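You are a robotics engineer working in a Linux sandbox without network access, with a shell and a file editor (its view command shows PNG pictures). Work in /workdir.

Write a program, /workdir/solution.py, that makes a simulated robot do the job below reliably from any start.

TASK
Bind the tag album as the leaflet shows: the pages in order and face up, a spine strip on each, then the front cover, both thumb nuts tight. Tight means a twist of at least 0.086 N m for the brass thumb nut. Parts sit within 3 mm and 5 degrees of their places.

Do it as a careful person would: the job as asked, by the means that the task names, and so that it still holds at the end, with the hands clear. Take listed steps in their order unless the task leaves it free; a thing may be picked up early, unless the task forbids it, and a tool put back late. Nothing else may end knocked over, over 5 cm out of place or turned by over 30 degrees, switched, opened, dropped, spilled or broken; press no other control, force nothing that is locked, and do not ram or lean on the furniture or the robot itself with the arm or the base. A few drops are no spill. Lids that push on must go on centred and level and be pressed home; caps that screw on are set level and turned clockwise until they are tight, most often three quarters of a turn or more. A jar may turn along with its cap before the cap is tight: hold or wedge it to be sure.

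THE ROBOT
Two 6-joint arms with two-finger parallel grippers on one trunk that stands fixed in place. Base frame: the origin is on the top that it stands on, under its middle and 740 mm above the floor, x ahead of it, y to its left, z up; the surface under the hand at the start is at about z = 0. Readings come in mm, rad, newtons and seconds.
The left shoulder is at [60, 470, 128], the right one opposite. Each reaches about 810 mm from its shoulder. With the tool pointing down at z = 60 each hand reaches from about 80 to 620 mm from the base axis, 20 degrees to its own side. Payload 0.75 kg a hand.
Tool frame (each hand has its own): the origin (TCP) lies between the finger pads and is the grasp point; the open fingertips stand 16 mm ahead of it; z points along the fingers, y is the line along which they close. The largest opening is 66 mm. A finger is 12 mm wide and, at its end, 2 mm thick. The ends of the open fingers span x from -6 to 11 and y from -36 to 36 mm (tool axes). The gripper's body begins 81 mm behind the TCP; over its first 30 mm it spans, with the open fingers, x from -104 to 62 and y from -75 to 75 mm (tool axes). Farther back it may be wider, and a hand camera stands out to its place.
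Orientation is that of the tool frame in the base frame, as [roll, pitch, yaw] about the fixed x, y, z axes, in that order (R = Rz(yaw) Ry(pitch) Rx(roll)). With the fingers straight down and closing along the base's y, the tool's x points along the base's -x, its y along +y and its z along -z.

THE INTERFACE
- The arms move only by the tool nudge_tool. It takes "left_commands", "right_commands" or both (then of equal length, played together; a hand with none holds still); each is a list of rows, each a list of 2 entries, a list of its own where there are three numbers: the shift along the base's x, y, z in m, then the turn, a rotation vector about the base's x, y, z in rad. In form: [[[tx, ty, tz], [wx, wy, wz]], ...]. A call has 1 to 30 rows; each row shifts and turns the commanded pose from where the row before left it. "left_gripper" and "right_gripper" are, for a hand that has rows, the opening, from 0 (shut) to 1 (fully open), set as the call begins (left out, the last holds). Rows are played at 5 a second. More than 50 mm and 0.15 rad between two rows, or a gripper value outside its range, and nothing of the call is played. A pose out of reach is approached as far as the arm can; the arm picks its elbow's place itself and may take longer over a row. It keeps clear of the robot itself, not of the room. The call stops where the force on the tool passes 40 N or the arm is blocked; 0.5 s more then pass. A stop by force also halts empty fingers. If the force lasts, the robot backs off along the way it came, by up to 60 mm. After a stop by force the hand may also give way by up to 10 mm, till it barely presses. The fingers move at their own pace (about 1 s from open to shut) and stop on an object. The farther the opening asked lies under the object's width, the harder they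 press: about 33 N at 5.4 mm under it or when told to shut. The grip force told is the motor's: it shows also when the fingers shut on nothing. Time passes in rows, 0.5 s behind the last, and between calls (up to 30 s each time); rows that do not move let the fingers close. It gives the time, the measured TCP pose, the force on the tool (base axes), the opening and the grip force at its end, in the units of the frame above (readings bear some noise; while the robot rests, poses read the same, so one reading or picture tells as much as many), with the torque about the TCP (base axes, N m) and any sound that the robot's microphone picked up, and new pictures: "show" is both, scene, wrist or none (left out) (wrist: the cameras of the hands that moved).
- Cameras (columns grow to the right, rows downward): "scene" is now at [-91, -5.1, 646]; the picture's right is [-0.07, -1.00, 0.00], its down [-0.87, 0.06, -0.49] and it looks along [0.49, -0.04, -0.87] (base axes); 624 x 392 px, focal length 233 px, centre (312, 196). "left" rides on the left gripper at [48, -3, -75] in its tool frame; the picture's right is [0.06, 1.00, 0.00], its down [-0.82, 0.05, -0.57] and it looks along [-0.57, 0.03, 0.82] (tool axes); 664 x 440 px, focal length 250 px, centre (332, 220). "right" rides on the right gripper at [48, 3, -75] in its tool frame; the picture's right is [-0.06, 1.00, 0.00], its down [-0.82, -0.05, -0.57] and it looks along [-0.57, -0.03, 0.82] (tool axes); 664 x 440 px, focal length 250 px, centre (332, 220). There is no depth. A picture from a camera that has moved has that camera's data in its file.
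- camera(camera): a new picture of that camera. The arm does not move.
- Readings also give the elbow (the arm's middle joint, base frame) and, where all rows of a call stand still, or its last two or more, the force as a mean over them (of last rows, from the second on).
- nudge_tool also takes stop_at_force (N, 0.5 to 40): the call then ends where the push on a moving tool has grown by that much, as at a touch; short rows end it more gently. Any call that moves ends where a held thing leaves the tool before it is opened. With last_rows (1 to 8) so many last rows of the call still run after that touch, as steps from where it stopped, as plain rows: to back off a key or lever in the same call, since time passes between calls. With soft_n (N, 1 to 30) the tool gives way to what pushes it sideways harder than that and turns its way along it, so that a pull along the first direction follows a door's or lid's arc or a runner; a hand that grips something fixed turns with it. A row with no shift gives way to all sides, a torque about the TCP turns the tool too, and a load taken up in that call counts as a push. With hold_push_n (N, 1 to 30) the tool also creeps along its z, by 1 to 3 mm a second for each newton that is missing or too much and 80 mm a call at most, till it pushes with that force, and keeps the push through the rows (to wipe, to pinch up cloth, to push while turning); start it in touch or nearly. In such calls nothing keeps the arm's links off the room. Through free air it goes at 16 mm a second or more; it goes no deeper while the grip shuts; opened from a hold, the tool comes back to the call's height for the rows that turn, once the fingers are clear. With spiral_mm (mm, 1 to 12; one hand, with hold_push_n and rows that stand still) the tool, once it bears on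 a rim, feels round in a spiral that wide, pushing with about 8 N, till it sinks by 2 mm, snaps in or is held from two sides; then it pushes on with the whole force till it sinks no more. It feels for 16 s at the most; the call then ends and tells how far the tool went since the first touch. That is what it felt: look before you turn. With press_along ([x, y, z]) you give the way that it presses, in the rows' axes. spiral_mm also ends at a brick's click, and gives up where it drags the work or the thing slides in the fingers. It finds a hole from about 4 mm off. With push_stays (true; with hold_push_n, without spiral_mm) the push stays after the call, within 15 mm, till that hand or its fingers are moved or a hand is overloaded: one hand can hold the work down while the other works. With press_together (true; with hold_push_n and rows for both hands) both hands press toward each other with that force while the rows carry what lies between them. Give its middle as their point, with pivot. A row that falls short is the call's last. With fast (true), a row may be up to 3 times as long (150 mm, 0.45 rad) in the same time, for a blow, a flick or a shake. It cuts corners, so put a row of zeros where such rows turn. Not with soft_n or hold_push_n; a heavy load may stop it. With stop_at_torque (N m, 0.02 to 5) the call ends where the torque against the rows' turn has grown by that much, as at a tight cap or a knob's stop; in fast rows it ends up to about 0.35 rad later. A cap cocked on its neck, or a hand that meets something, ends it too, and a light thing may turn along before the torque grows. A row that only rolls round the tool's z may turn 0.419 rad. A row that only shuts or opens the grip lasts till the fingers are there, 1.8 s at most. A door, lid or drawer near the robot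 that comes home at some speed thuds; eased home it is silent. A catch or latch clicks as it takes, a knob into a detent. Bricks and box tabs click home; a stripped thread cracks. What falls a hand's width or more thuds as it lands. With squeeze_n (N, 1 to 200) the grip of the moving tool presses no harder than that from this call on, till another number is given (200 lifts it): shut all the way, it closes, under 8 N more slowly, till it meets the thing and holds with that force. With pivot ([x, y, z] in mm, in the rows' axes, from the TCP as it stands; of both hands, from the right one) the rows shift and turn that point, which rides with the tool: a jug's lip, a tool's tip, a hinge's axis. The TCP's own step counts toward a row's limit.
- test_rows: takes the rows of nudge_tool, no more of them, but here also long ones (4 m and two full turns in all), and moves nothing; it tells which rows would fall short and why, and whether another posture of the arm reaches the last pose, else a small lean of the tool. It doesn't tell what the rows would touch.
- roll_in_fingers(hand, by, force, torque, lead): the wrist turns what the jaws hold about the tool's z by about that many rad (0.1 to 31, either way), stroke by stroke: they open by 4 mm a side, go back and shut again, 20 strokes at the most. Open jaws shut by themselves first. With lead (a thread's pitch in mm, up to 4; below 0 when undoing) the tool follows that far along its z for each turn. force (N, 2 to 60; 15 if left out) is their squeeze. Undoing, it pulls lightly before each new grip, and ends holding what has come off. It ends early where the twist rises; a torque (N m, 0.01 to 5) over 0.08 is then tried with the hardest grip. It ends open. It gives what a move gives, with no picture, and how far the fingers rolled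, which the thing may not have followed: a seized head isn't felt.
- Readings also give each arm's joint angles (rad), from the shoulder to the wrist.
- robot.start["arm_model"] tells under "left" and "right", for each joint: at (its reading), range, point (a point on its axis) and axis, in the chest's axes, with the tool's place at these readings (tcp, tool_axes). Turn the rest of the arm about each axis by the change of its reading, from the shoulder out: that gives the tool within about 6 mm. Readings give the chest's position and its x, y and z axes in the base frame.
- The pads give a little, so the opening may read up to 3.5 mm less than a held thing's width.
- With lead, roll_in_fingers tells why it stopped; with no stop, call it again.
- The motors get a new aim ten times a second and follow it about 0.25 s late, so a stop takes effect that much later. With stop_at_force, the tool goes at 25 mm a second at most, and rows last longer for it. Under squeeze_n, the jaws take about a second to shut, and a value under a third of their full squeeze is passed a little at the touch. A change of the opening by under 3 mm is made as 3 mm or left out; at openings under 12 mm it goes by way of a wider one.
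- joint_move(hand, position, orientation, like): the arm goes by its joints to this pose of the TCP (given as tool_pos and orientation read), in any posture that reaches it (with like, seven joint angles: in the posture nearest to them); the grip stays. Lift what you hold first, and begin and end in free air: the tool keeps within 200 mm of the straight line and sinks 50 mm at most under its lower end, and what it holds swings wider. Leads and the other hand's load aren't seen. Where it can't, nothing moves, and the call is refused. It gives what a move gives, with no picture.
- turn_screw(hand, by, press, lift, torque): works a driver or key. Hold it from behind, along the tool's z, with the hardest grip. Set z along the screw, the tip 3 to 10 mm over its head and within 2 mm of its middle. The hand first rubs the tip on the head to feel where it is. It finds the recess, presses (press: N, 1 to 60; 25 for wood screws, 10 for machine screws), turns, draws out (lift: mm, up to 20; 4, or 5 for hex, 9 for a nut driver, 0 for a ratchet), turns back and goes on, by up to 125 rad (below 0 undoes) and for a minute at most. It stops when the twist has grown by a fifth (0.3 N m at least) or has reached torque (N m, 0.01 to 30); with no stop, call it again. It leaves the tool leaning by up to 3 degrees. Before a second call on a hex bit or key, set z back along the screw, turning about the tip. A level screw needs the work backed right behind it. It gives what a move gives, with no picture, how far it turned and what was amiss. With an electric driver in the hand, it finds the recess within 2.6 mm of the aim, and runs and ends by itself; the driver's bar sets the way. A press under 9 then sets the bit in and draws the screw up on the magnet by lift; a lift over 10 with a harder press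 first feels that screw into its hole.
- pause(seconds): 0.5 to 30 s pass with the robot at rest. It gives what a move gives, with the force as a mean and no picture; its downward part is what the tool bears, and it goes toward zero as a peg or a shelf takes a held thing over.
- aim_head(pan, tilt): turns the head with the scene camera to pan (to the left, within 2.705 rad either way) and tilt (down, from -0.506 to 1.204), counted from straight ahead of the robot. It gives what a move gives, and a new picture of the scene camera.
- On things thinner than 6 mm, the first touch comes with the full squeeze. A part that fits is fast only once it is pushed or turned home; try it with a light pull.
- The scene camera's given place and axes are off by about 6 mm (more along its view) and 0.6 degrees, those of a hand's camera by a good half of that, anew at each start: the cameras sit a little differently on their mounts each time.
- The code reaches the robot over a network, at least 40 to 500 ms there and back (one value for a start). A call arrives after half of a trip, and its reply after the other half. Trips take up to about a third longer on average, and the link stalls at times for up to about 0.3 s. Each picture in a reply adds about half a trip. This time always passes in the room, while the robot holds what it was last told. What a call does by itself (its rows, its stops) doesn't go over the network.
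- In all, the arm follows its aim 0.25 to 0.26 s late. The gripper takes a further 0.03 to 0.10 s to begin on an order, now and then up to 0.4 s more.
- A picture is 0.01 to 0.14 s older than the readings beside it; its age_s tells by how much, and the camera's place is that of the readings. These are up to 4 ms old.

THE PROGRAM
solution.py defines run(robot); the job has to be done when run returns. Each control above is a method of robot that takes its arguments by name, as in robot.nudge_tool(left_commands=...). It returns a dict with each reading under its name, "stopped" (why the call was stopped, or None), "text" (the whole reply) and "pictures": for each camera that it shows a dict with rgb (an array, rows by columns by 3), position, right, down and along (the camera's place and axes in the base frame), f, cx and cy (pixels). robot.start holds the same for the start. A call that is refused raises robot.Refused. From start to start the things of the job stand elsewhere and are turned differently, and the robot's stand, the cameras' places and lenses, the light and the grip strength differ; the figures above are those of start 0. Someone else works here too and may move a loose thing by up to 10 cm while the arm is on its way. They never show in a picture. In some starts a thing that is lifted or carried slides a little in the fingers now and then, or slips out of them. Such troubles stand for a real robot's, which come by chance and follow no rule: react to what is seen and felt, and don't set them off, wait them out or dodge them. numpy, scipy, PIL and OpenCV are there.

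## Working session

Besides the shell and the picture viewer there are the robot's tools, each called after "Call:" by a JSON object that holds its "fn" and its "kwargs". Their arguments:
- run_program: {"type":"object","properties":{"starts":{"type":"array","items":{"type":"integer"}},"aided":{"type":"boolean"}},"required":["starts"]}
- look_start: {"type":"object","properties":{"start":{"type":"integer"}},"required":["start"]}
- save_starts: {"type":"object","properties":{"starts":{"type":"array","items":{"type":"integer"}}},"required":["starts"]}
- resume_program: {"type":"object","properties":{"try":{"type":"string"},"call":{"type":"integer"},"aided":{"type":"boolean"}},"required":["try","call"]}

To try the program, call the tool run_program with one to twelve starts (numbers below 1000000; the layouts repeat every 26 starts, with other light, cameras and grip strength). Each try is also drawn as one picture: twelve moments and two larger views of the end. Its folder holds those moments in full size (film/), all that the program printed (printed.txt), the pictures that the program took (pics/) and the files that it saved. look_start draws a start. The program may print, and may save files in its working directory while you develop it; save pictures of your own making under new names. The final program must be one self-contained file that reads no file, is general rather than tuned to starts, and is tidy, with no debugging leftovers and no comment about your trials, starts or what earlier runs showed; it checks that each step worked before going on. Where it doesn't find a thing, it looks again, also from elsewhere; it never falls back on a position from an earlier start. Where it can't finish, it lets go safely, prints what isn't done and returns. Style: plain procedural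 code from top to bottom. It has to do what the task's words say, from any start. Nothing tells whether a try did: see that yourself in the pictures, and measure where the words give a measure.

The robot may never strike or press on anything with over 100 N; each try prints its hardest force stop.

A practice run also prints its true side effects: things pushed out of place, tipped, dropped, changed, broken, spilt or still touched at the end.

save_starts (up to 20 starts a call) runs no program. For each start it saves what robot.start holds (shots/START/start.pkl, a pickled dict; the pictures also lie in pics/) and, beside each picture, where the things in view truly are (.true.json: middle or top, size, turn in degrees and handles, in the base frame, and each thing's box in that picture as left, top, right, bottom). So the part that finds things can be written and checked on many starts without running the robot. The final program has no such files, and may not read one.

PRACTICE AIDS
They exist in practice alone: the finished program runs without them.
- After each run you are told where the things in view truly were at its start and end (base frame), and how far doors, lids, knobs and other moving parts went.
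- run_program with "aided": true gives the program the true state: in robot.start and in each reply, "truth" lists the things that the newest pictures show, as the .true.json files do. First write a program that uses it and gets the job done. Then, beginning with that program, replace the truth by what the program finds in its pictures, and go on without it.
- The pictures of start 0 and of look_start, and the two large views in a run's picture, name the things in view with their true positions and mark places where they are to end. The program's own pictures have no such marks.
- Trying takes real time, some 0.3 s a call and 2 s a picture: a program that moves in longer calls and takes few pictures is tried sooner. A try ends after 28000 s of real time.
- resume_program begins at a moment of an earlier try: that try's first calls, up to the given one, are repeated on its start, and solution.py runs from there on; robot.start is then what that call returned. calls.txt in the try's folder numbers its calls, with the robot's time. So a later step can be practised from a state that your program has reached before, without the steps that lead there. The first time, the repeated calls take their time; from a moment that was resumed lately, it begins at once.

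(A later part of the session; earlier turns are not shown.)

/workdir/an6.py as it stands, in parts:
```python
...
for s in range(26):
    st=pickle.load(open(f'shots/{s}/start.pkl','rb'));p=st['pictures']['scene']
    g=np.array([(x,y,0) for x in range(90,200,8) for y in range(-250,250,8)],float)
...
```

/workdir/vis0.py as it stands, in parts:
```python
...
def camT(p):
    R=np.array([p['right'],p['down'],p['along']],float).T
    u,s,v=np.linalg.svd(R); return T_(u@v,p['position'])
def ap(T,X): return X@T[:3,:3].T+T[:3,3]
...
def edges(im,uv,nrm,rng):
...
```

View /workdir/pics/m.png

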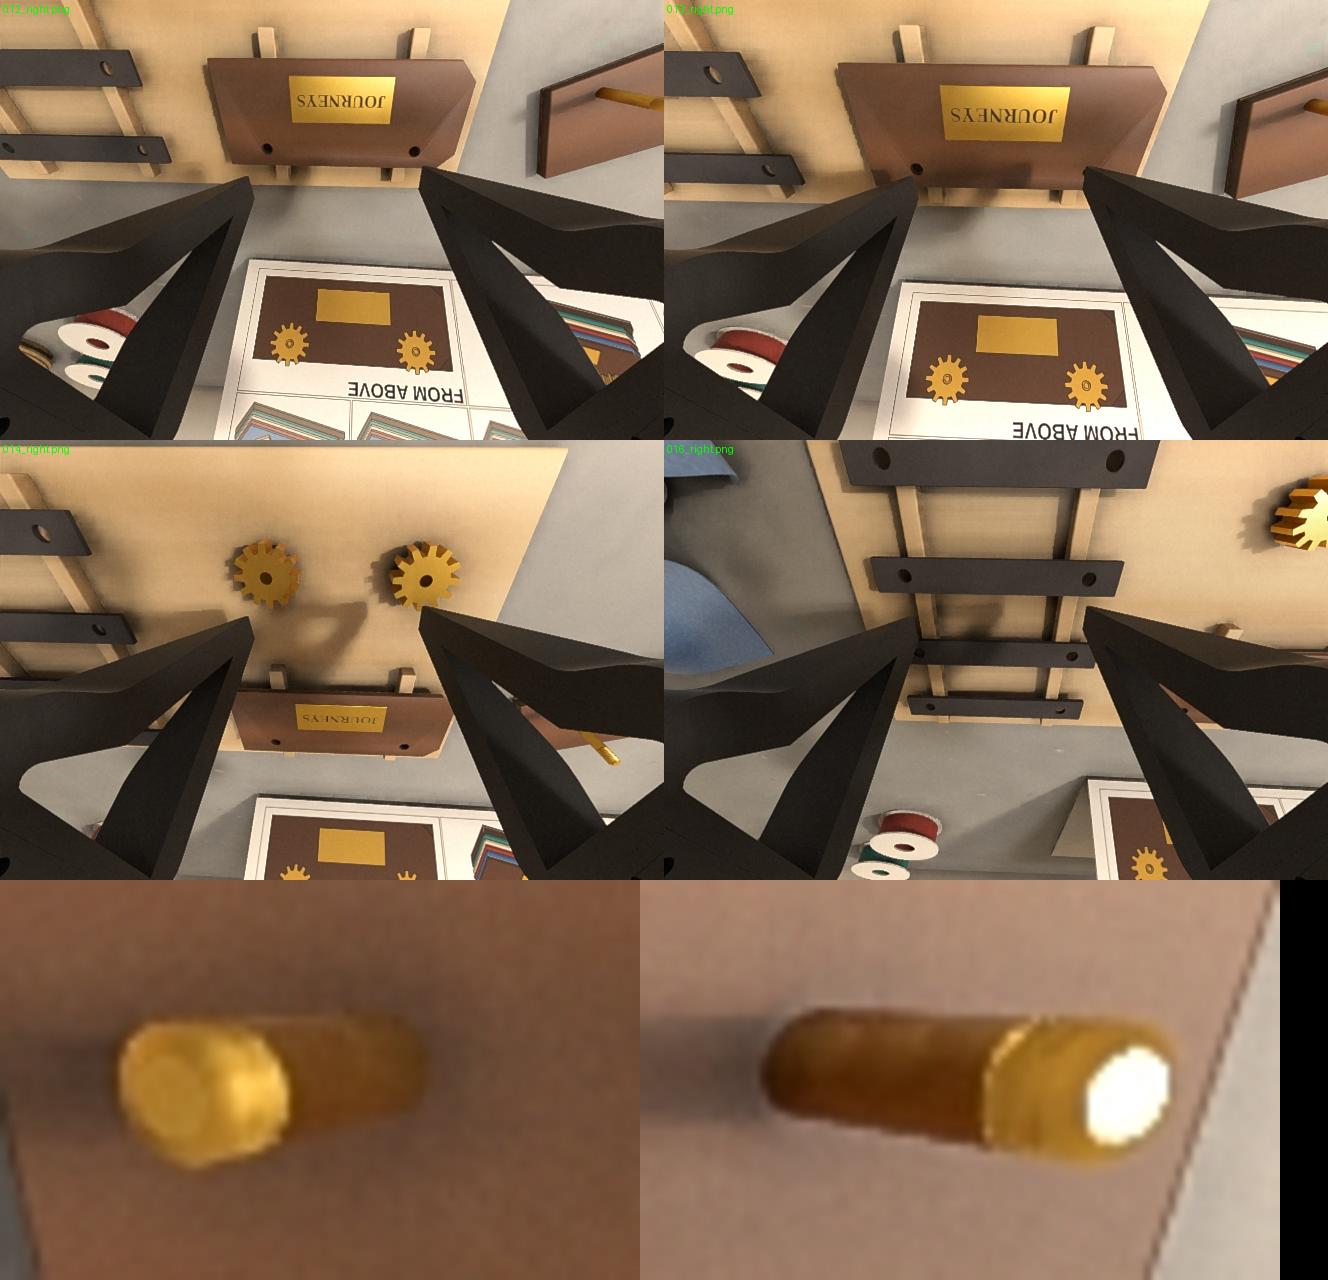

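```bash
cd /workdir && cat > src/a_head.py <<'EOF'
"""Binds the tag album: pages and spine strips onto the posts, then the cover and both thumb nuts.

Lengths are in mm and angles in rad. Poses are 4 x 4 matrices. A part's frame lies in the middle
of its top face, x along it, y towards its spine, z up. The album's frame is that of its back.
"""
from types import SimpleNamespace

import cv2
import numpy as np
from scipy.optimize import least_squares
from scipy.spatial.transform import Rotation

DEG = np.pi / 180

# The robot
JOINTS = [0, 1, 3, 4, 5, 6]
FRICTION = np.array([0.004, 0.012, 0.0055, 0.002, 0.001, 0.004])  # how far each joint trails its aim
FULL_OPENING = 66.0
FINGERTIP = 16.0
PAD_MIDDLE = 3.0
CAMERA_TURN = {"left": (-28.08, -26.44, 83.57), "right": (-26.86, -28.55, 90.16)}  # degrees
FINGER = np.array([(14.36, 13.13, -10), (9.18, 1.97, 15.66), (7.4, 0.13, 15.44), (-0.59, 0.19, 15.66),
                   (-22.3, 6.16, -45)])  # a shut finger's outline as the hand's camera sees it

# The album, as the leaflet shows it
ORDER = ["teal page", "strip", "cream page", "strip", "red page", "strip", "blue page", "strip", "cover"]
POSTS = np.array([(-42.0, 17.0), (42.0, 17.0)])
POST_RADIUS = 2.5
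POST_HEIGHT = 41.0
BACK_TOP = 4.0
RAIL_TOP = 14.0
BOARD_TOP = 6.0
LAYER = 3.0

# Bounds of log(red / green), log(blue / green) and log(green), each less that of the table
COLOURS = {
    "teal": ((-1.2, -0.16, -0.9), (-0.25, 0.14, 0.4)),
    "cream": ((-0.1, -0.14, 0.2), (0.05, 0.16, 1.5)),
    "red": ((0.42, -0.25, -1.4), (1.3, 0.08, 0.1)),
    "blue": ((-0.6, 0.2, -1.2), (-0.1, 0.7, 0.2)),
    "brown": ((0.15, -0.36, -1.5), (0.42, -0.02, -0.25)),
    "black": ((-0.15, -0.05, -3.0), (0.08, 0.3, -0.6)),
    "brass": ((-0.05, -3.0, -1.0), (0.6, -0.55, 1.0)),
}

job = SimpleNamespace()


class Trouble(Exception):
    """A step could not be finished."""


# ---------------------------------------------------------------- poses

def frame(position=(0, 0, 0), turn=(0, 0, 0)):
    pose = np.eye(4)
    pose[:3, :3] = cv2.Rodrigues(np.array(turn, float))[0]
    pose[:3, 3] = position
    return pose


def shift(x=0.0, y=0.0, z=0.0):
    return frame((x, y, z))


def lying(x, y, z, yaw):
    return frame((x, y, z), (0, 0, yaw))


def pointing_down(x, y, z, yaw):
    return lying(x, y, z, yaw) @ frame(turn=(0, np.pi, 0))


def spin(angle):
    return frame(turn=(0, 0, angle))


def yaw_of(pose):
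    return np.arctan2(pose[1, 0], pose[0, 0])


def tilt_of(pose):
    return np.arccos(np.clip(pose[2, 2], -1, 1))


def levelled(pose):
    return lying(*pose[:3, 3], yaw_of(pose))


def wrap(angle):
    return (angle + np.pi) % (2 * np.pi) - np.pi


def inverse(pose):
    return np.linalg.inv(pose)


def carry(pose, points):
    return np.asarray(points, float) @ pose[:3, :3].T + pose[:3, 3]


def length(vectors):
    return np.linalg.norm(vectors, axis=-1)


def gap(goal, pose):
    """The shift and the turn, in the outer frame's axes, that lead from pose to goal."""
    turn = Rotation.from_matrix(goal[:3, :3] @ pose[:3, :3].T).as_rotvec()
    return np.r_[goal[:3, 3] - pose[:3, 3], turn]


def apart(pose, other):
    return length(pose[:2, 3] - other[:2, 3])
EOF
cat > src/b_arm.py <<'EOF'


# ---------------------------------------------------------------- arms

def make_arm(name, start):
    model = start["arm_model"][name]
    side = 1 if name == "left" else -1
    chest = np.array(start["chest position"], float)
    axes = np.array(model["axis"], float)[JOINTS]
    arm = SimpleNamespace(
        name=name, side=side, at=np.array(model["at"])[JOINTS], axes=axes / length(axes)[:, None],
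        home=frame(model["tcp"] + chest, Rotation.from_matrix(np.transpose(model["tool_axes"])).as_rotvec()),
        points=np.array(model["point"])[JOINTS] + chest, limits=np.array(model["range"])[JOINTS],
        mount=frame((48, -3 * side, -75), np.array(CAMERA_TURN[name]) * DEG), table_tone=np.zeros(3),
        offsets=np.zeros(6), sightings=[], lean=np.zeros(6), album=None)
    read_arm(arm, start)
    told = chain(arm, arm.q)[0]
    upright = pointing_down(*told[:3, 3], 0)
    arm.aim = solve(arm, upright, arm.q) if length(gap(upright, told)[3:]) < 4 * DEG else arm.q.copy()
    arm.sag = arm.aim - arm.q
    return arm


def chain(arm, q):
    """The tool's pose and its Jacobian at these joint angles."""
    pose, axes, points = np.eye(4), [], []
    for axis, point, angle in zip(arm.axes, arm.points, q - arm.at):
        axes.append(pose[:3, :3] @ axis)
        points.append(carry(pose, point))
        link = frame(turn=axis * angle)
        link[:3, 3] = point - link[:3, :3] @ point
        pose = pose @ link
    pose = pose @ arm.home
    return pose, np.vstack([np.cross(axes, pose[:3, 3] - np.array(points)).T, np.transpose(axes)])


def solve(arm, goal, q):
    """The joint angles near q that give this tool pose."""
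    for _ in range(60):
        pose, jacobian = chain(arm, q)
        step = np.linalg.lstsq(jacobian, gap(goal, pose), rcond=1e-7)[0]
        q = q + step / max(1, np.abs(step).max() / 0.3)
        if np.abs(step).max() < 1e-5:
            break
    return q


def joints_for(arm, goal):
    """The joint readings at which the tool truly has this pose, or None if it is out of reach."""
    q = solve(arm, goal, arm.q + arm.offsets)
    missed = np.abs(gap(goal, chain(arm, q)[0])).max() > 0.05
    q = q - arm.offsets
    q[5] = wrap(q[5])
    if missed or np.any(q < arm.limits[:, 0] + 0.04) or np.any(q > arm.limits[:, 1] - 0.04):
        return None
    return q


def tool(arm):
    return chain(arm, arm.q + arm.offsets)[0]


def read_arm(arm, reply):
    told = frame(reply[arm.name + "_tool_pos"],
                 Rotation.from_euler("xyz", reply[arm.name + "_orientation"]).as_rotvec())
    arm.q = solve(arm, told, np.array(reply[arm.name + "_joint angles"])[JOINTS])
    arm.opening = reply[arm.name + "_grip_width"]


def note(reply):
    job.reply = reply
    for arm in job.arms:
        read_arm(arm, reply)
    return reply


def play(arm, aims, **options):
    """Sends joint aims as rows. Tells why the motion was stopped, if it was."""
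    for first in range(0, len(aims), 30):
        part = aims[first:first + 30]
        poses = [chain(arm, q)[0] for q in [arm.aim] + part]
        steps = [gap(after, before) for before, after in zip(poses, poses[1:])]
        rows = [[(step[:3] / 1000).tolist(), step[3:].tolist()] for step in steps]
        reply = note(job.robot.nudge_tool(**{arm.name + "_commands": rows}, **options))
        arm.aim = part[-1]
        if reply["stopped"]:
            arm.aim = arm.q + arm.sag
            return reply["stopped"]
    return None


def plan(arm, goals, pace):
    """Joint readings along straight lines through the goals, easing in and out of each."""
    path, start = [], arm.q
    for goal in goals:
        end = joints_for(arm, goal)
        if end is None:
            raise Trouble(f"the {arm.name} hand cannot reach {goal[:3, 3].round()}")
        origin = chain(arm, start + arm.offsets)[0][:3, 3]
        rows = max(length(goal[:3, 3] - origin) / pace, np.abs(end - start).sum() / 0.2,
                   abs(end[5] - start[5]) / 0.085)
        count = int(np.ceil(1.3 * rows)) + 1
        speed = np.minimum(1, np.minimum(np.arange(1, count + 1), np.arange(count, 0, -1)) / (1 + count / 5))
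        for share in np.cumsum(speed) / speed.sum():
            q = start + share * (end - start) + arm.offsets
            pose = chain(arm, q)[0]
            pose[:3, 3] = origin + share * (goal[:3, 3] - origin)
            path.append(solve(arm, pose, q) - arm.offsets)
        start = end
    return path


def go(arm, *goals, pace=35, **options):
    """Moves through the goals, with each joint's aim led ahead by its friction."""
    aims, turned, last = [], arm.q, arm.q
    moved = np.zeros(6, bool)
    for q in plan(arm, goals, pace):
        way = np.sign(q - last)
        arm.lean = np.where(np.abs(q - turned) > 0.002, way, arm.lean)
        turned = np.where(way == arm.lean, q, turned)
        moved |= np.abs(q - arm.q) > 0.02
        aims.append(q + arm.sag + arm.lean * FRICTION)
        last = q
    stopped = play(arm, aims + aims[-1:], **options)
    if stopped:
        raise Trouble(f"the {arm.name} arm was stopped: {stopped}")
    arm.sag = np.where(moved, arm.aim - arm.q - arm.lean * FRICTION, arm.sag)


def miss_at(arm, goal, point):
    """How far a point of the tool is from where it is to be."""
    pose = tool(arm)
    return np.r_[carry(goal, point) - carry(pose, point), gap(goal, pose)[3:]]


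def step_towards(arm, goal, point, within):
    """One small move. The wrist makes up for errors too small to move the big joints for."""
    pose, jacobian = chain(arm, arm.q + arm.offsets)
    jacobian[:3] += np.cross(jacobian[3:].T, pose[:3, :3] @ point).T
    miss = miss_at(arm, goal, point)
    step = np.linalg.solve(jacobian, miss)
    levers = np.maximum(length(jacobian[:3].T), 45)
    sliding = (np.sign(step) == arm.lean) & (np.arange(6) > 0)
    step[:3] *= (np.abs(step) * levers > np.where(sliding, 0.3, 1.8))[:3]
    flat = [0, 1, 5]
    step[3:] = np.linalg.solve(jacobian[flat, 3:], miss[flat] - jacobian[flat, :3] @ step[:3])
    step[3:] *= (np.abs(step) * levers > within / 2)[3:]
    moving = step != 0
    arm.lean = np.where(moving, np.sign(step), arm.lean)
    resting = np.clip(arm.aim - arm.q - arm.sag, -0.6 * FRICTION, 0.6 * FRICTION)
    aim = arm.q + arm.sag + np.where(moving, step + arm.lean * FRICTION, resting)
    rows = int(max(length(miss[:3]) / 4, np.abs(aim - arm.aim).sum() / 0.1)) + 1
    stopped = play(arm, list(np.linspace(arm.aim, aim, rows + 1)[1:]) + [aim])
    if stopped:
        raise Trouble(f"the {arm.name} arm was stopped: {stopped}")
    arm.sag = arm.sag + 0.5 * moving * (arm.aim - arm.q - arm.sag - arm.lean * FRICTION)


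def descend(arm, goal, point=(0, 0, 0), within=0.8, steps=14):
    """Comes down on the goal in ever smaller steps. Tells whether the point got there."""
    for _ in range(steps):
        miss = miss_at(arm, goal, point)
        aside = max(length(miss[:2]), abs(miss[5]) * 45)
        if aside < within and abs(miss[2]) < 1:
            return True
        height = -miss[2]
        rest = max(0.35 * height, height - 12) if height > 2.5 else 0
        step_towards(arm, shift(z=rest) @ goal, point, within)
    return False


def set_grip(arm, opening, squeeze=200):
    resting = np.clip(arm.aim - arm.q - arm.sag, -0.6 * FRICTION, 0.6 * FRICTION)
    options = {arm.name + "_gripper": float(np.clip(opening / FULL_OPENING, 0, 1)), "squeeze_n": squeeze}
    play(arm, [arm.q + arm.sag + resting] * 7, **options)
EOF
cat > src/c_eye.py <<'EOF'


# ---------------------------------------------------------------- shapes

def circle(centre, radius, count=20):
    angles = np.arange(count) * 2 * np.pi / count
    return np.array(centre) + radius * np.c_[np.cos(angles), np.sin(angles)]


def rectangle(long, wide):
    return np.array([(-1, -1), (1, -1), (1, 1), (-1, 1)]) * (long / 2, wide / 2)


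def gear(teeth=12, tip=12.4, root=9.4, half=1.35):
    tooth = [(root, -half, 0), (tip, -half, 0), (tip, half, 0), (root, half, 0)]
    return np.vstack([carry(spin(2 * np.pi * k / teeth), tooth)[:, :2] for k in range(teeth)])


def make_shape(outline, holes, thickness, colour, lies_on, symmetry):
    """An upright prism, with a map of the distance to its edge (below 0 inside, 5 cells a mm)."""
    rings = [np.array(outline, float)] + [hole[::-1] for hole in holes]
    solid = np.zeros((901, 901), np.uint8)
    cv2.fillPoly(solid, [np.int32(np.round((ring * 5 + 450) * 16)) for ring in rings], 1, shift=4)
    depth = (cv2.distanceTransform(1 - solid, cv2.DIST_L2, 5) - cv2.distanceTransform(solid, cv2.DIST_L2, 5)) / 5
    points, along = [], []
    for ring in rings:
        for start, end in zip(ring, np.roll(ring, -1, axis=0)):
            count = max(1, int(length(end - start) / 2.2))
            points += [start + (end - start) * (k + 0.5) / count for k in range(count)]
            along += [(end - start) / length(end - start)] * count
    return SimpleNamespace(points=np.pad(points, ((0, 0), (0, 1))), along=np.pad(along, ((0, 0), (0, 1))),
                           depth=depth, thickness=thickness, colour=colour, top=lies_on + thickness,
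                           size=np.ptp(rings[0], axis=0), symmetry=symmetry)


def make_shapes():
    tag = [(-56, -27), (65, -27), (65, 27), (-56, 27), (-65, 18), (-65, -18)]
    holes = [circle(post, 3) for post in POSTS]
    shapes = {colour + " page": make_shape(tag, holes, LAYER, colour, RAIL_TOP, 1)
              for colour in ("teal", "cream", "red", "blue")}
    shapes["cover"] = make_shape(tag, holes, LAYER, "brown", RAIL_TOP, 1)
    shapes["strip"] = make_shape(rectangle(112, 16), [hole - (0, 17) for hole in holes], LAYER, "black", RAIL_TOP, 2)
    shapes["back"] = make_shape(rectangle(130, 54), [], BACK_TOP, "brown", 0, 2)
    shapes["nut"] = make_shape(gear(), [circle((0, 0), 2.25)], 13, "brass", BOARD_TOP, 12)
    return shapes


def depth_in(shape, points):
    cells = np.clip(np.round(points[..., :2] * 5 + 450), 0, 900).astype(int)
    return shape.depth[cells[..., 1], cells[..., 0]]


def shape_edges(shape, eye):
    """Points on a shape's silhouette from this eye, with the directions along it and out of it."""
    outward = np.cross(shape.along, (0, 0, 1))
    facing = ((eye - shape.points) * outward).sum(axis=1) > 0
    points = shape.points - np.outer(facing, (0, 0, shape.thickness))
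    rays = (eye - points) / (eye - points)[:, 2:]
    through = np.where(facing, 1, -1)[:, None] * shape.thickness * rays
    free = np.all([depth_in(shape, points + share * through) > -0.25 for share in (0.2, 0.4, 0.7, 1)], axis=0)
    bore = length(shape.points) < 4
    points[bore, 2] = 0
    return points[free | bore], shape.along[free | bore], outward[free | bore]


def post_edges(posts, showing, eye):
    """The silhouette of the posts' top ends, as far down as they are showing."""
    points, along, outward = [], [], []
    for post in posts:
        towards = eye[:2] - post
        bearing = np.arctan2(towards[1], towards[0])
        half = np.arccos(min(1, POST_RADIUS / length(towards)))
        for angle in bearing + np.linspace(half, 2 * np.pi - half, 14):
            out = np.array([np.cos(angle), np.sin(angle), 0])
            points.append(np.r_[post, POST_HEIGHT - 0.75] + POST_RADIUS * out)
            along.append(np.cross((0, 0, 1), out))
            outward.append(out)
        for angle in (bearing - half, bearing + half):
            out = np.array([np.cos(angle), np.sin(angle), 0])
            for below in np.arange(2, showing, 1.5) if length(towards) > 12 else ():
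                points.append(np.r_[post, POST_HEIGHT - below] + POST_RADIUS * out)
                along.append((0, 0, 1))
                outward.append(out)
    return np.array(points), np.array(along, float), np.array(outward)


def finger_edges(opening):
    points, along, outward = [], [], []
    for side in (-1, 1):
        corners = (FINGER + (0, opening / 2, 0)) * (1, side, 1)
        for k, count, out in ((0, 14, (1, 0, 0)), (2, 5, (0, -side, 0)), (3, 20, (0, -side, 0))):
            edge = corners[k + 1] - corners[k]
            points += [corners[k] + share * edge for share in np.linspace(0.13, 0.87, count)]
            along += [edge / length(edge)] * count
            outward += [out] * count
    return np.array(points), np.array(along), np.array(outward, float)


# ---------------------------------------------------------------- pictures

def make_view(picture, pose, table_tone):
    rgb = np.float32(picture["rgb"])
    logs = np.log(cv2.GaussianBlur(rgb, (0, 0), 0.6) + 8)
    tone = np.dstack([logs[..., 0] - logs[..., 1], logs[..., 2] - logs[..., 1], logs[..., 1]])
    clear = np.zeros(rgb.shape[:2], np.float32)
    clear[3:-3, 3:-3] = 1
    return SimpleNamespace(rgb=rgb, tone=tone - np.float32(table_tone), clear=clear, pose=pose, f=picture["f"],
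                           centre=np.array([picture["cx"], picture["cy"]]) - 0.5)


def project(view, points):
    local = carry(inverse(view.pose), points)
    return local[..., :2] / np.maximum(local[..., 2:], 1) * view.f + view.centre


def sample(image, pixels):
    return cv2.remap(image, np.float32(pixels), None, cv2.INTER_LINEAR)


def plane(centre, reach, height, cell):
    x, y = np.meshgrid(np.arange(-reach[0], reach[0] + 0.1, cell), np.arange(-reach[1], reach[1] + 0.1, cell))
    return np.dstack([x + centre[0], y + centre[1], np.full(x.shape, height)])


def bare_table_tone(view):
    """The colour of the table just in front of the trunk."""
    pixels = project(view, plane((140, 0), (50, 130), 0, 4))
    return np.median(sample(view.tone, pixels)[sample(view.clear, pixels) > 0.99], axis=0)


def scene_view():
    picture = note(job.robot.camera(camera="scene"))["pictures"]["scene"]
    axes = np.transpose([picture["right"], picture["down"], picture["along"]])
    view = make_view(picture, frame(picture["position"], Rotation.from_matrix(axes).as_rotvec()), np.zeros(3))
    view.tone -= bare_table_tone(view)
    return view


def hand_view(arm):
    picture = note(job.robot.camera(camera=arm.name))["pictures"][arm.name]
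    view = make_view(picture, tool(arm) @ arm.mount, arm.table_tone)
    rows, columns = view.clear.shape
    for side, border in ((-1, 0), (1, columns)):
        corners = (FINGER + (0, arm.opening / 2, 0)) * (1, side, 1)
        corners[0] += 0.6 * (corners[0] - corners[1])
        pixels = project(view, carry(tool(arm), corners))
        rest = [(pixels[-1, 0], rows), (border, rows), (border, 198), (pixels[0, 0], 198)]
        outline = [np.int32(np.round(np.vstack([pixels, rest])))]
        cv2.fillPoly(view.clear, outline, 0)
        cv2.polylines(view.clear, outline, True, 0, 9)
    return view


def likeness(view, colour):
    """How well each pixel fits a colour, from 0 to 1."""
    low, high = np.float32(COLOURS[colour])
    beyond = np.maximum(np.maximum(low - view.tone, view.tone - high), 0) / np.float32([0.05, 0.06, 0.12])
    return np.exp(-0.5 * (beyond ** 2).sum(axis=2))


def locate(view, shape, centre, reach, height, cell):
    """Level poses at which the picture shows a patch of this shape and colour, the best first."""
    half = np.ceil((length(shape.size) / 2 + 9) / cell) * cell
    grid = plane(centre, np.add(reach, half), height, cell)
    patch = sample(likeness(view, shape.colour) * view.clear, project(view, grid))
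    yaws = np.arange(0, 2 * np.pi / max(2, shape.symmetry), 5 * DEG)
    scores = []
    for yaw in yaws:
        depth = depth_in(shape, carry(spin(-yaw), plane((0, 0), (half, half), 0, cell)))
        inside, around = depth < -0.5, (depth > 2) & (depth < 9)
        scores.append(cv2.filter2D(patch, -1, np.float32(inside / inside.sum() - around / around.sum())))
    best = np.max(scores, axis=0) * np.all(np.abs(grid[..., :2] - centre) <= reach, axis=2)
    found = []
    while best.max() > 0.2 and len(found) < 8:
        at = np.unravel_index(best.argmax(), best.shape)
        pose = lying(*grid[at], yaws[np.argmax([score[at] for score in scores])])
        found.append(pose)
        best[np.all(np.abs(carry(inverse(pose), grid)[..., :2]) < 0.9 * shape.size, axis=2)] = 0
    return found


def find_edges(view, alike, pixels, normals, reach):
    """How far along each normal the colour ends, and how sharply."""
    steps = np.arange(-reach - 2, reach + 2.01, 0.25)
    lines = pixels[:, None] + normals[:, None] * steps[:, None]
    beside = 0.7 * (normals[:, ::-1] * (1, -1))[:, None]
    colours = (sample(view.rgb, lines - beside) + sample(view.rgb, lines) + sample(view.rgb, lines + beside)) / 3
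    alike, clear = sample(alike, lines), sample(view.clear, lines) > 0.99
    slope = length(colours[:, 11:-5] - colours[:, 5:-11])
    ending = np.clip(0.2 + alike[:, :-16] - alike[:, 16:], 0, 1)
    peak = np.pad((slope[:, 1:-1] >= slope[:, :-2]) & (slope[:, 1:-1] >= slope[:, 2:]), ((0, 0), (1, 1)))
    score = np.sqrt(slope) * ending * peak * clear[:, 8:-8] * np.exp(-(steps[8:-8] / reach) ** 2)
    rows, at = np.arange(len(pixels)), np.clip(score.argmax(axis=1), 1, score.shape[1] - 2)
    before, top, after = slope[rows, at - 1], slope[rows, at], slope[rows, at + 1]
    between = np.clip(0.5 * (before - after) / np.minimum(before - 2 * top + after, -1e-6), -1, 1)
    return steps[8:-8][at] + 0.25 * between, top * (score[rows, at] > 0)


def fit(view, guess, edges, colour, spread, reaches):
    """Moves a model onto the picture's edges. Gives its pose and the share of edges that agree.

    spread tells how far the guess may be off, in its own axes: x, y, z in mm, then in degrees.
    """
    alike, pose, share = likeness(view, colour), guess, 0.0
    firmness = 1 / (np.array(spread) * (1, 1, 1, DEG, DEG, DEG)) ** 2
    for reach in reaches:
        points, along, outward = edges(carry(inverse(pose), view.pose[:3, 3]))
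        pixels = project(view, carry(pose, points))
        shown = sample(view.clear, pixels[None])[0] > 0.99
        if shown.sum() < 12:
            return guess, 0.0
        points, along, outward, pixels = points[shown], along[shown], outward[shown], pixels[shown]
        normals = (project(view, carry(pose, points + 0.1 * along)) - pixels)[:, ::-1] * (1, -1)
        away = ((project(view, carry(pose, points + 0.1 * outward)) - pixels) * normals).sum(axis=1)
        normals *= (np.where(away < 0, -1, 1) / np.maximum(length(normals), 1e-9))[:, None]
        offsets, sharpness = find_edges(view, alike, pixels, normals, reach)
        targets = pixels + normals * offsets[:, None]
        scale = max(0.4, reach / 4)
        for _ in range(4):
            to_camera = inverse(view.pose) @ pose
            local = carry(to_camera, points)
            errors = ((targets - project(view, carry(pose, points))) * normals).sum(axis=1)
            rates = np.c_[normals, -(normals * local[:, :2]).sum(axis=1) / local[:, 2]] * view.f / local[:, 2:]
            rates = rates @ to_camera[:3, :3]
            rates = np.c_[rates, np.cross(points, rates)]
            weights = (sharpness > 9) / (scale ** 2 + errors ** 2) / 2
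            strayed = gap(inverse(guess) @ pose, np.eye(4))
            change = np.linalg.solve(rates.T @ (rates * weights[:, None]) + np.diag(firmness),
                                     rates.T @ (weights * errors) - firmness * strayed)
            pose = pose @ frame(change[:3], change[3:])
        share = np.mean((sharpness > 9) & (np.abs(errors) < 0.8))
    return pose, share


def fit_shape(view, shape, guess, spread, reaches):
    return fit(view, guess, lambda eye: shape_edges(shape, eye), shape.colour, spread, reaches)
EOF
cat > off.py <<'EOF'
import pickle,json,glob,sys,os
from PIL import Image
exec(open('src/a_head.py').read()+open('src/b_arm.py').read()+open('src/c_eye.py').read())
np.set_printoptions(precision=2,suppress=True,linewidth=170)
SH=make_shapes()
def sview(p):
    axes=np.transpose([p['right'],p['down'],p['along']])
    v=make_view(p,frame(p['position'],Rotation.from_matrix(axes).as_rotvec()),np.zeros(3));v.tone-=bare_table_tone(v);return v
NAMES={'album back with two posts':'back','black spine strip':'strip','album front cover':'cover','brass thumb nut':'nut','teal tag page':'teal page','cream tag page':'cream page','red tag page':'red page','blue tag page':'blue page'}
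EOF
cat > t1.py <<'EOF'
exec(open('off.py').read())
import time
for s in range(26):
    st=pickle.load(open(f'shots/{s}/start.pkl','rb'));v=sview(st['pictures']['scene'])
    T=json.load(open(f'shots/{s}/pics/000_scene.true.json'))['things'];out=[];t0=time.time()
    for k,sh in SH.items():
        tr=[t for t in T if NAMES.get(t['name'])==k]
        F=locate(v,sh,(310,0),(150,540),sh.top,3)
        r=''
        for f in F:
            d=[length(f[:2,3]-t['centre'][:2]) for t in tr] or [99]
            r+= str(int(min(d)/3)) if min(d)<25 else 'x'
        out.append(f'{k[:5]}({len(tr)}):{r:8s}')
    print(s,' '.join(out),round(time.time()-t0,1))
EOF
python3 t1.py
```

```text
0 teal (1):3        cream(1):2xxx     red p(1):4        blue (1):2        cover(1):xxxxxxxx strip(4):xxxx2xx2 back(1):0xxxxxxx nut(2):00xxxxxx 0.9
1 teal (1):3        cream(1):3xxx     red p(1):4        blue (1):4xx      cover(1):xxxxxx5x strip(4):222xx3xx back(1):2xxxxxxx nut(2):34xxxxxx 0.9
2 teal (1):2        cream(1):2xx      red p(1):1        blue (1):2xx      cover(1):xxxxxxxx strip(4):322xx2xx back(1):3xxxxxxx nut(2):22xxxxxx 0.9
3 teal (1):4        cream(1):2        red p(1):4        blue (1):3x       cover(1):xxxxxxxx strip(4):x6447xxx back(1):3xxxxxxx nut(2):44xxxxxx 0.9
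4 teal (1):1        cream(1):1xxxx    red p(1):1        blue (1):2x       cover(1):xxxxxxxx strip(4):4566xxxx back(1):2xxxxxxx nut(2):34xxxxxx 0.9
5 teal (1):4        cream(1):3xxxxxxx red p(1):5        blue (1):3xx      cover(1):xxxxxxx3 strip(4):3xxx33xx back(1):2xxxxxxx nut(2):33xxxxxx 0.9
6 teal (1):2        cream(1):2xxxxx   red p(1):3        blue (1):2xx      cover(1):xxxxxxxx strip(4):x1x12xxx back(1):0xxxxxxx nut(2):11xxxxxx 0.9
7 teal (1):3        cream(1):3xxxx    red p(1):4        blue (1):3xxx     cover(1):xxxxxxxx strip(4):3322xxxx back(1):2xxxxxxx nut(2):22xx     0.9
8 teal (1):1        cream(1):0xxxxxx  red p(1):2        blue (1):1xx      cover(1):xxxxxx4x strip(4):21x2xxxx back(1):1xxxxxxx nut(2):22xxxxxx 0.9
9 teal (1):1        cream(1):0xxx     red p(1):1        blue (1):1xxx     cover(1):xxxxxxxx strip(4):2333xxxx back(1):2xxxxxxx nut(2):21xxx    0.9
10 teal (1):0        cream(1):0xxx     red p(1):0        blue (1):1xx      cover(1):xxxxxxxx strip(4):1011xxxx back(1):1xxxxxxx nut(2):11xxxxxx 0.9
11 teal (1):1        cream(1):1xxxx    red p(1):0        blue (1):0xxx     cover(1):xxx7xxxx strip(4):111xxx2x back(1):0xxxxxxx nut(2):21xxxxxx 0.9
12 teal (1):3        cream(1):3        red p(1):3        blue (1):2xx      cover(1):xxxxxxxx strip(4):22x3xxxx back(1):3xxxxxxx nut(2):22xxxxxx 0.9
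13 teal (1):4        cream(1):4xxxxxx  red p(1):4        blue (1):3xxx     cover(1):x7xxxxxx strip(4):4x456xxx back(1):3xxxxxxx nut(2):45xxxx   0.9
14 teal (1):3        cream(1):3xxxxx   red p(1):3        blue (1):3x       cover(1):xxxxxxxx strip(4):x4xx442x back(1):3xxxxxxx nut(2):23xxxxxx 0.9
15 teal (1):1        cream(1):2xxx     red p(1):2        blue (1):1xx      cover(1):xxxx6xxx strip(4):0011xxxx back(1):1xxxxxxx nut(2):11xxxxxx 0.9
16 teal (1):3        cream(1):x6xxxxxx red p(1):3        blue (1):2x       cover(1):xxxxxxxx strip(4):565xxxx5 back(1):4xxxxxxx nut(2):34xxxxxx 1.0
17 teal (1):5        cream(1):5        red p(1):5        blue (1):4xx      cover(1):xxxxxxxx strip(4):xxxxx5xx back(1):5xxxxxxx nut(2):44xxxxxx 1.0
18 teal (1):2        cream(1):2xxxx    red p(1):2        blue (1):3xx      cover(1):xxxxxx4x strip(4):xxxxx35x back(1):2xxxxxxx nut(2):43xxxxxx 1.0
19 teal (1):2        cream(1):3xxx     red p(1):2        blue (1):2xx      cover(1):xxxxxxxx strip(4):xxxxx2x2 back(1):3xxxxxxx nut(2):22xxxxxx 1.0
20 teal (1):2        cream(1):4xxxxx   red p(1):2        blue (1):2xxx     cover(1):xxxxx6xx strip(4):1x11xxxx back(1):2xxxxxxx nut(2):11xxxxxx 1.0
21 teal (1):4        cream(1):2xxxx    red p(1):7        blue (1):3x       cover(1):xxxxxxxx strip(4):x455xx6x back(1):3xxxxxxx nut(2):55xxxxxx 1.0
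22 teal (1):2        cream(1):x2xxxxxx red p(1):2        blue (1):2xx      cover(1):xxxxx8xx strip(4):xx11x4xx back(1):2xxxxxxx nut(2):11xxxxxx 1.0
23 teal (1):3        cream(1):x3xxxxxx red p(1):4        blue (1):3xx      cover(1):xxxxx8xx strip(4):3x332xxx back(1):2xxxxxxx nut(2):22xxxxxx 1.0
24 teal (1):2        cream(1):4xxx     red p(1):3        blue (1):2xx      cover(1):xxxxxxxx strip(4):112x1xxx back(1):2xxxxxxx nut(2):11xxxxxx 1.0
25 teal (1):1        cream(1):2xxx     red p(1):1        blue (1):1xxx     cover(1):xxxxxxxx strip(4):4443xxxx back(1):2xxxxxxx nut(2):33xxxx   1.0
```

```bash
cd /workdir && cat > t2.py <<'EOF'
exec(open('off.py').read())
ims=[]
for s in (0,3,5,9,16,17,22,23):
    st=pickle.load(open(f'shots/{s}/start.pkl','rb'));v=sview(st['pictures']['scene'])
    g=plane((310,0),(130,540),17,1.7);px=project(v,g)
    im=sample(v.rgb,px).transpose(1,0,2)[::-1,::-1]
    lk=np.dstack([sample(likeness(v,c),px).T[::-1,::-1] for c in('brown','cream','black')])*255
    ims.append(np.hstack([im,lk]))
    T=json.load(open(f'shots/{s}/pics/000_scene.true.json'))['things']
    for t in T:
        if t['name']=='album front cover':
            P=lying(*t['centre'],t['yaw']*DEG);print(s,sample(v.tone,project(v,carry(P,[[[-45,0,0],[45,0,0],[0,15,0],[0,-8,0]]])))[0].ravel())
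Image.fromarray(np.vstack(ims).astype(np.uint8)).save('pics/m.png')
EOF
python3 t2.py
```

```text
0 [ 0.27 -0.2  -1.07  0.29 -0.24 -0.98  0.31 -0.32 -1.07  0.27 -0.83 -0.45]
3 [ 0.28 -0.23 -0.73  0.33 -0.23 -0.82  0.26 -0.32 -0.68  0.27 -0.55 -0.48]
5 [ 0.28 -0.2  -1.02  0.31 -0.28 -1.06  0.26 -0.27 -0.96  0.26 -0.68 -0.48]
9 [ 0.31 -0.25 -0.78  0.31 -0.24 -0.95  0.35 -0.37 -0.79  0.24 -0.75 -0.27]
16 [ 0.32 -0.29 -0.83  0.31 -0.24 -0.84  0.26 -0.75 -0.42  0.3  -0.39 -0.75]
17 [ 0.3  -0.23 -0.77  0.3  -0.24 -0.93  0.26 -0.68 -0.4   0.27 -0.38 -0.75]
22 [ 0.31 -0.24 -1.07  0.32 -0.25 -0.9   0.38 -0.45 -1.02  0.28 -0.76 -0.46]
23 [ 0.31 -0.23 -0.8   0.32 -0.26 -0.84  0.33 -0.29 -0.73  0.25 -0.84 -0.28]
```

View /workdir/pics/m.png

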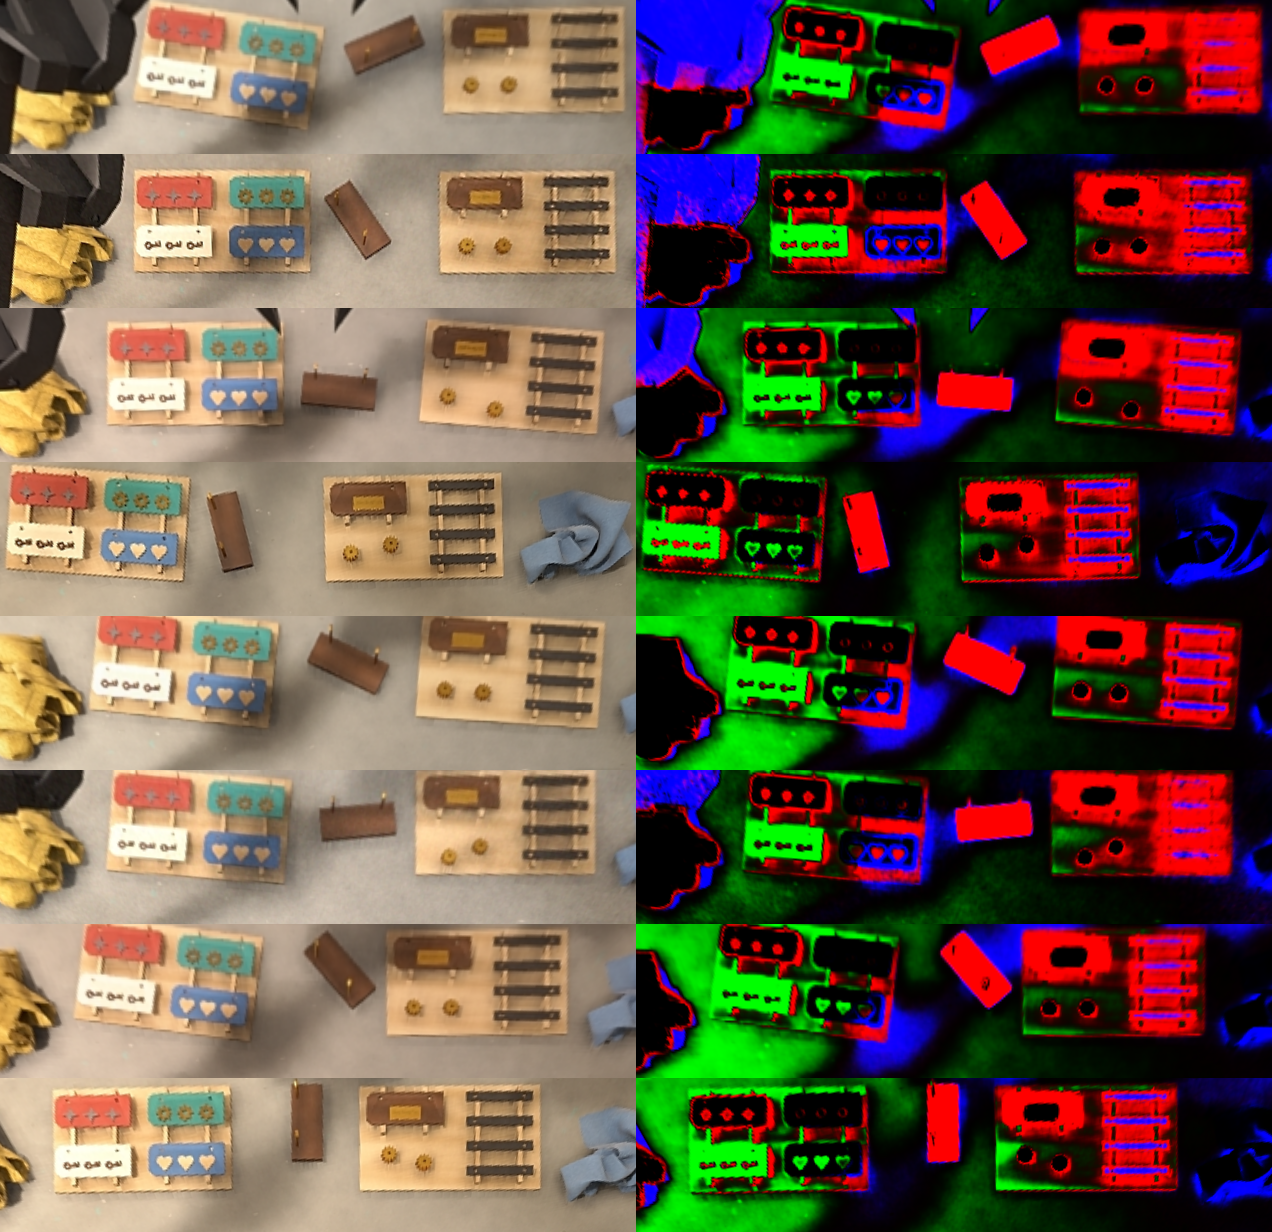

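```bash
cd /workdir && python3 - <<'EOF'
import re
s=open('src/c_eye.py').read()
s=s.replace('''np.float32([0.05, 0.06, 0.12])
    return np.exp(-0.5 * (beyond ** 2).sum(axis=2))''','''np.float32([0.05, 0.06, 0.35])
    return np.exp(-0.5 * (beyond[..., :2] ** 2).sum(axis=2)) / (1 + beyond[..., 2] ** 2)''')
s=s.replace("best.max() > 0.2 and len(found) < 8","best.max() > max(0.1, floor) and len(found) < 6")
s=s.replace("    found = []\n    while","    found, floor = [], best.max() / 2\n    while")
open('src/c_eye.py','w').write(s)
s=open('src/a_head.py').read()
s=s.replace('"cream": ((-0.1, -0.14, 0.2), (0.05, 0.16, 1.5))','"cream": ((-0.1, -0.14, 0.6), (0.03, 0.16, 2.0))')
s=s.replace('"brown": ((0.15, -0.36, -1.5), (0.42, -0.02, -0.25))','"brown": ((0.2, -0.36, -1.8), (0.42, -0.02, -0.8))')
s=s.replace('"black": ((-0.15, -0.05, -3.0), (0.08, 0.3, -0.6))','"black": ((-0.15, -0.08, -3.0), (0.1, 0.3, -1.1))')
s=s.replace('"blue": ((-0.6, 0.2, -1.2), (-0.1, 0.7, 0.2))','"blue": ((-0.7, 0.22, -1.2), (-0.17, 0.7, 0.2))')
open('src/a_head.py','w').write(s)
EOF
python3 t1.py
```

```text
0 teal (1):3        cream(1):3        red p(1):4        blue (1):2        cover(1):x1       strip(4):11xxxx   back(1):1        nut(2):00xxx    0.9
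1 teal (1):3        cream(1):4        red p(1):4        blue (1):x4x      cover(1):x3       strip(4):2222x    back(1):2x       nut(2):34xxx    0.9
2 teal (1):2        cream(1):2        red p(1):1        blue (1):2xx      cover(1):x2       strip(4):3222xx   back(1):2x       nut(2):22xxxx   0.9
3 teal (1):4        cream(1):3        red p(1):4        blue (1):3        cover(1):x4       strip(4):4456xx   back(1):3x       nut(2):44xx     0.9
4 teal (1):1        cream(1):0xx      red p(1):1        blue (1):2        cover(1):x4       strip(4):4335x    back(1):2x       nut(2):34xxxx   0.9
5 teal (1):4        cream(1):3        red p(1):5        blue (1):3x       cover(1):x3       strip(4):3334xx   back(1):2x       nut(2):33xx     0.9
6 teal (1):2        cream(1):2        red p(1):3        blue (1):2x       cover(1):x        strip(4):130x5x   back(1):1        nut(2):11xx     0.9
7 teal (1):3        cream(1):3        red p(1):4        blue (1):3xx      cover(1):x3       strip(4):2323xx   back(1):2        nut(2):22xx     0.9
8 teal (1):1        cream(1):1x       red p(1):2        blue (1):1x       cover(1):x        strip(4):2222     back(1):1        nut(2):22xx     0.8
9 teal (1):1        cream(1):0        red p(1):1        blue (1):1xx      cover(1):x2       strip(4):3233x    back(1):2x       nut(2):21xx     0.9
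10 teal (1):0        cream(1):0        red p(1):0        blue (1):1xx      cover(1):x0       strip(4):1111x    back(1):1x       nut(2):11xxx    0.8
11 teal (1):1        cream(1):0        red p(1):0        blue (1):0xx      cover(1):x0       strip(4):2211x    back(1):0x       nut(2):21xxx    0.8
12 teal (1):3        cream(1):3        red p(1):3        blue (1):3xx      cover(1):x2       strip(4):2223x    back(1):3x       nut(2):22xxx    0.8
13 teal (1):4        cream(1):3        red p(1):4        blue (1):3xx      cover(1):x4       strip(4):4545xx   back(1):3x       nut(2):45xx     0.9
14 teal (1):3        cream(1):3x       red p(1):3        blue (1):3x       cover(1):x        strip(4):3433xx   back(1):3        nut(2):23xx     0.9
15 teal (1):1        cream(1):2        red p(1):2        blue (1):1xx      cover(1):x        strip(4):0110     back(1):1        nut(2):11xxx    0.9
16 teal (1):3        cream(1):3x       red p(1):3        blue (1):2x       cover(1):x5       strip(4):4565xx   back(1):4        nut(2):34xxxx   0.8
17 teal (1):5        cream(1):5        red p(1):5        blue (1):5x       cover(1):x5       strip(4):545xxx   back(1):5x       nut(2):44xx     0.8
18 teal (1):2        cream(1):2        red p(1):2        blue (1):3x       cover(1):x        strip(4):3333xx   back(1):2        nut(2):43xx     0.8
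19 teal (1):2        cream(1):3        red p(1):2        blue (1):2x       cover(1):x3       strip(4):323xxx   back(1):2x       nut(2):22xx     0.8
20 teal (1):2        cream(1):4xxx     red p(1):2        blue (1):2xx      cover(1):x        strip(4):0112x    back(1):2        nut(2):11xxx    0.8
21 teal (1):4        cream(1):2x       red p(1):7        blue (1):3        cover(1):x        strip(4):5666xx   back(1):3        nut(2):55xxxx   0.8
22 teal (1):2        cream(1):2        red p(1):2        blue (1):1xx      cover(1):x        strip(4):1211xx   back(1):2        nut(2):11xxx    0.8
23 teal (1):3        cream(1):3        red p(1):4        blue (1):3xx      cover(1):x3       strip(4):3333x    back(1):2        nut(2):22xxx    0.8
24 teal (1):2        cream(1):4        red p(1):3        blue (1):2x       cover(1):x2       strip(4):1111x    back(1):2x       nut(2):11xxx    0.8
25 teal (1):1        cream(1):2        red p(1):1        blue (1):1xx      cover(1):x7       strip(4):3545xx   back(1):2x       nut(2):33xx     0.8
```

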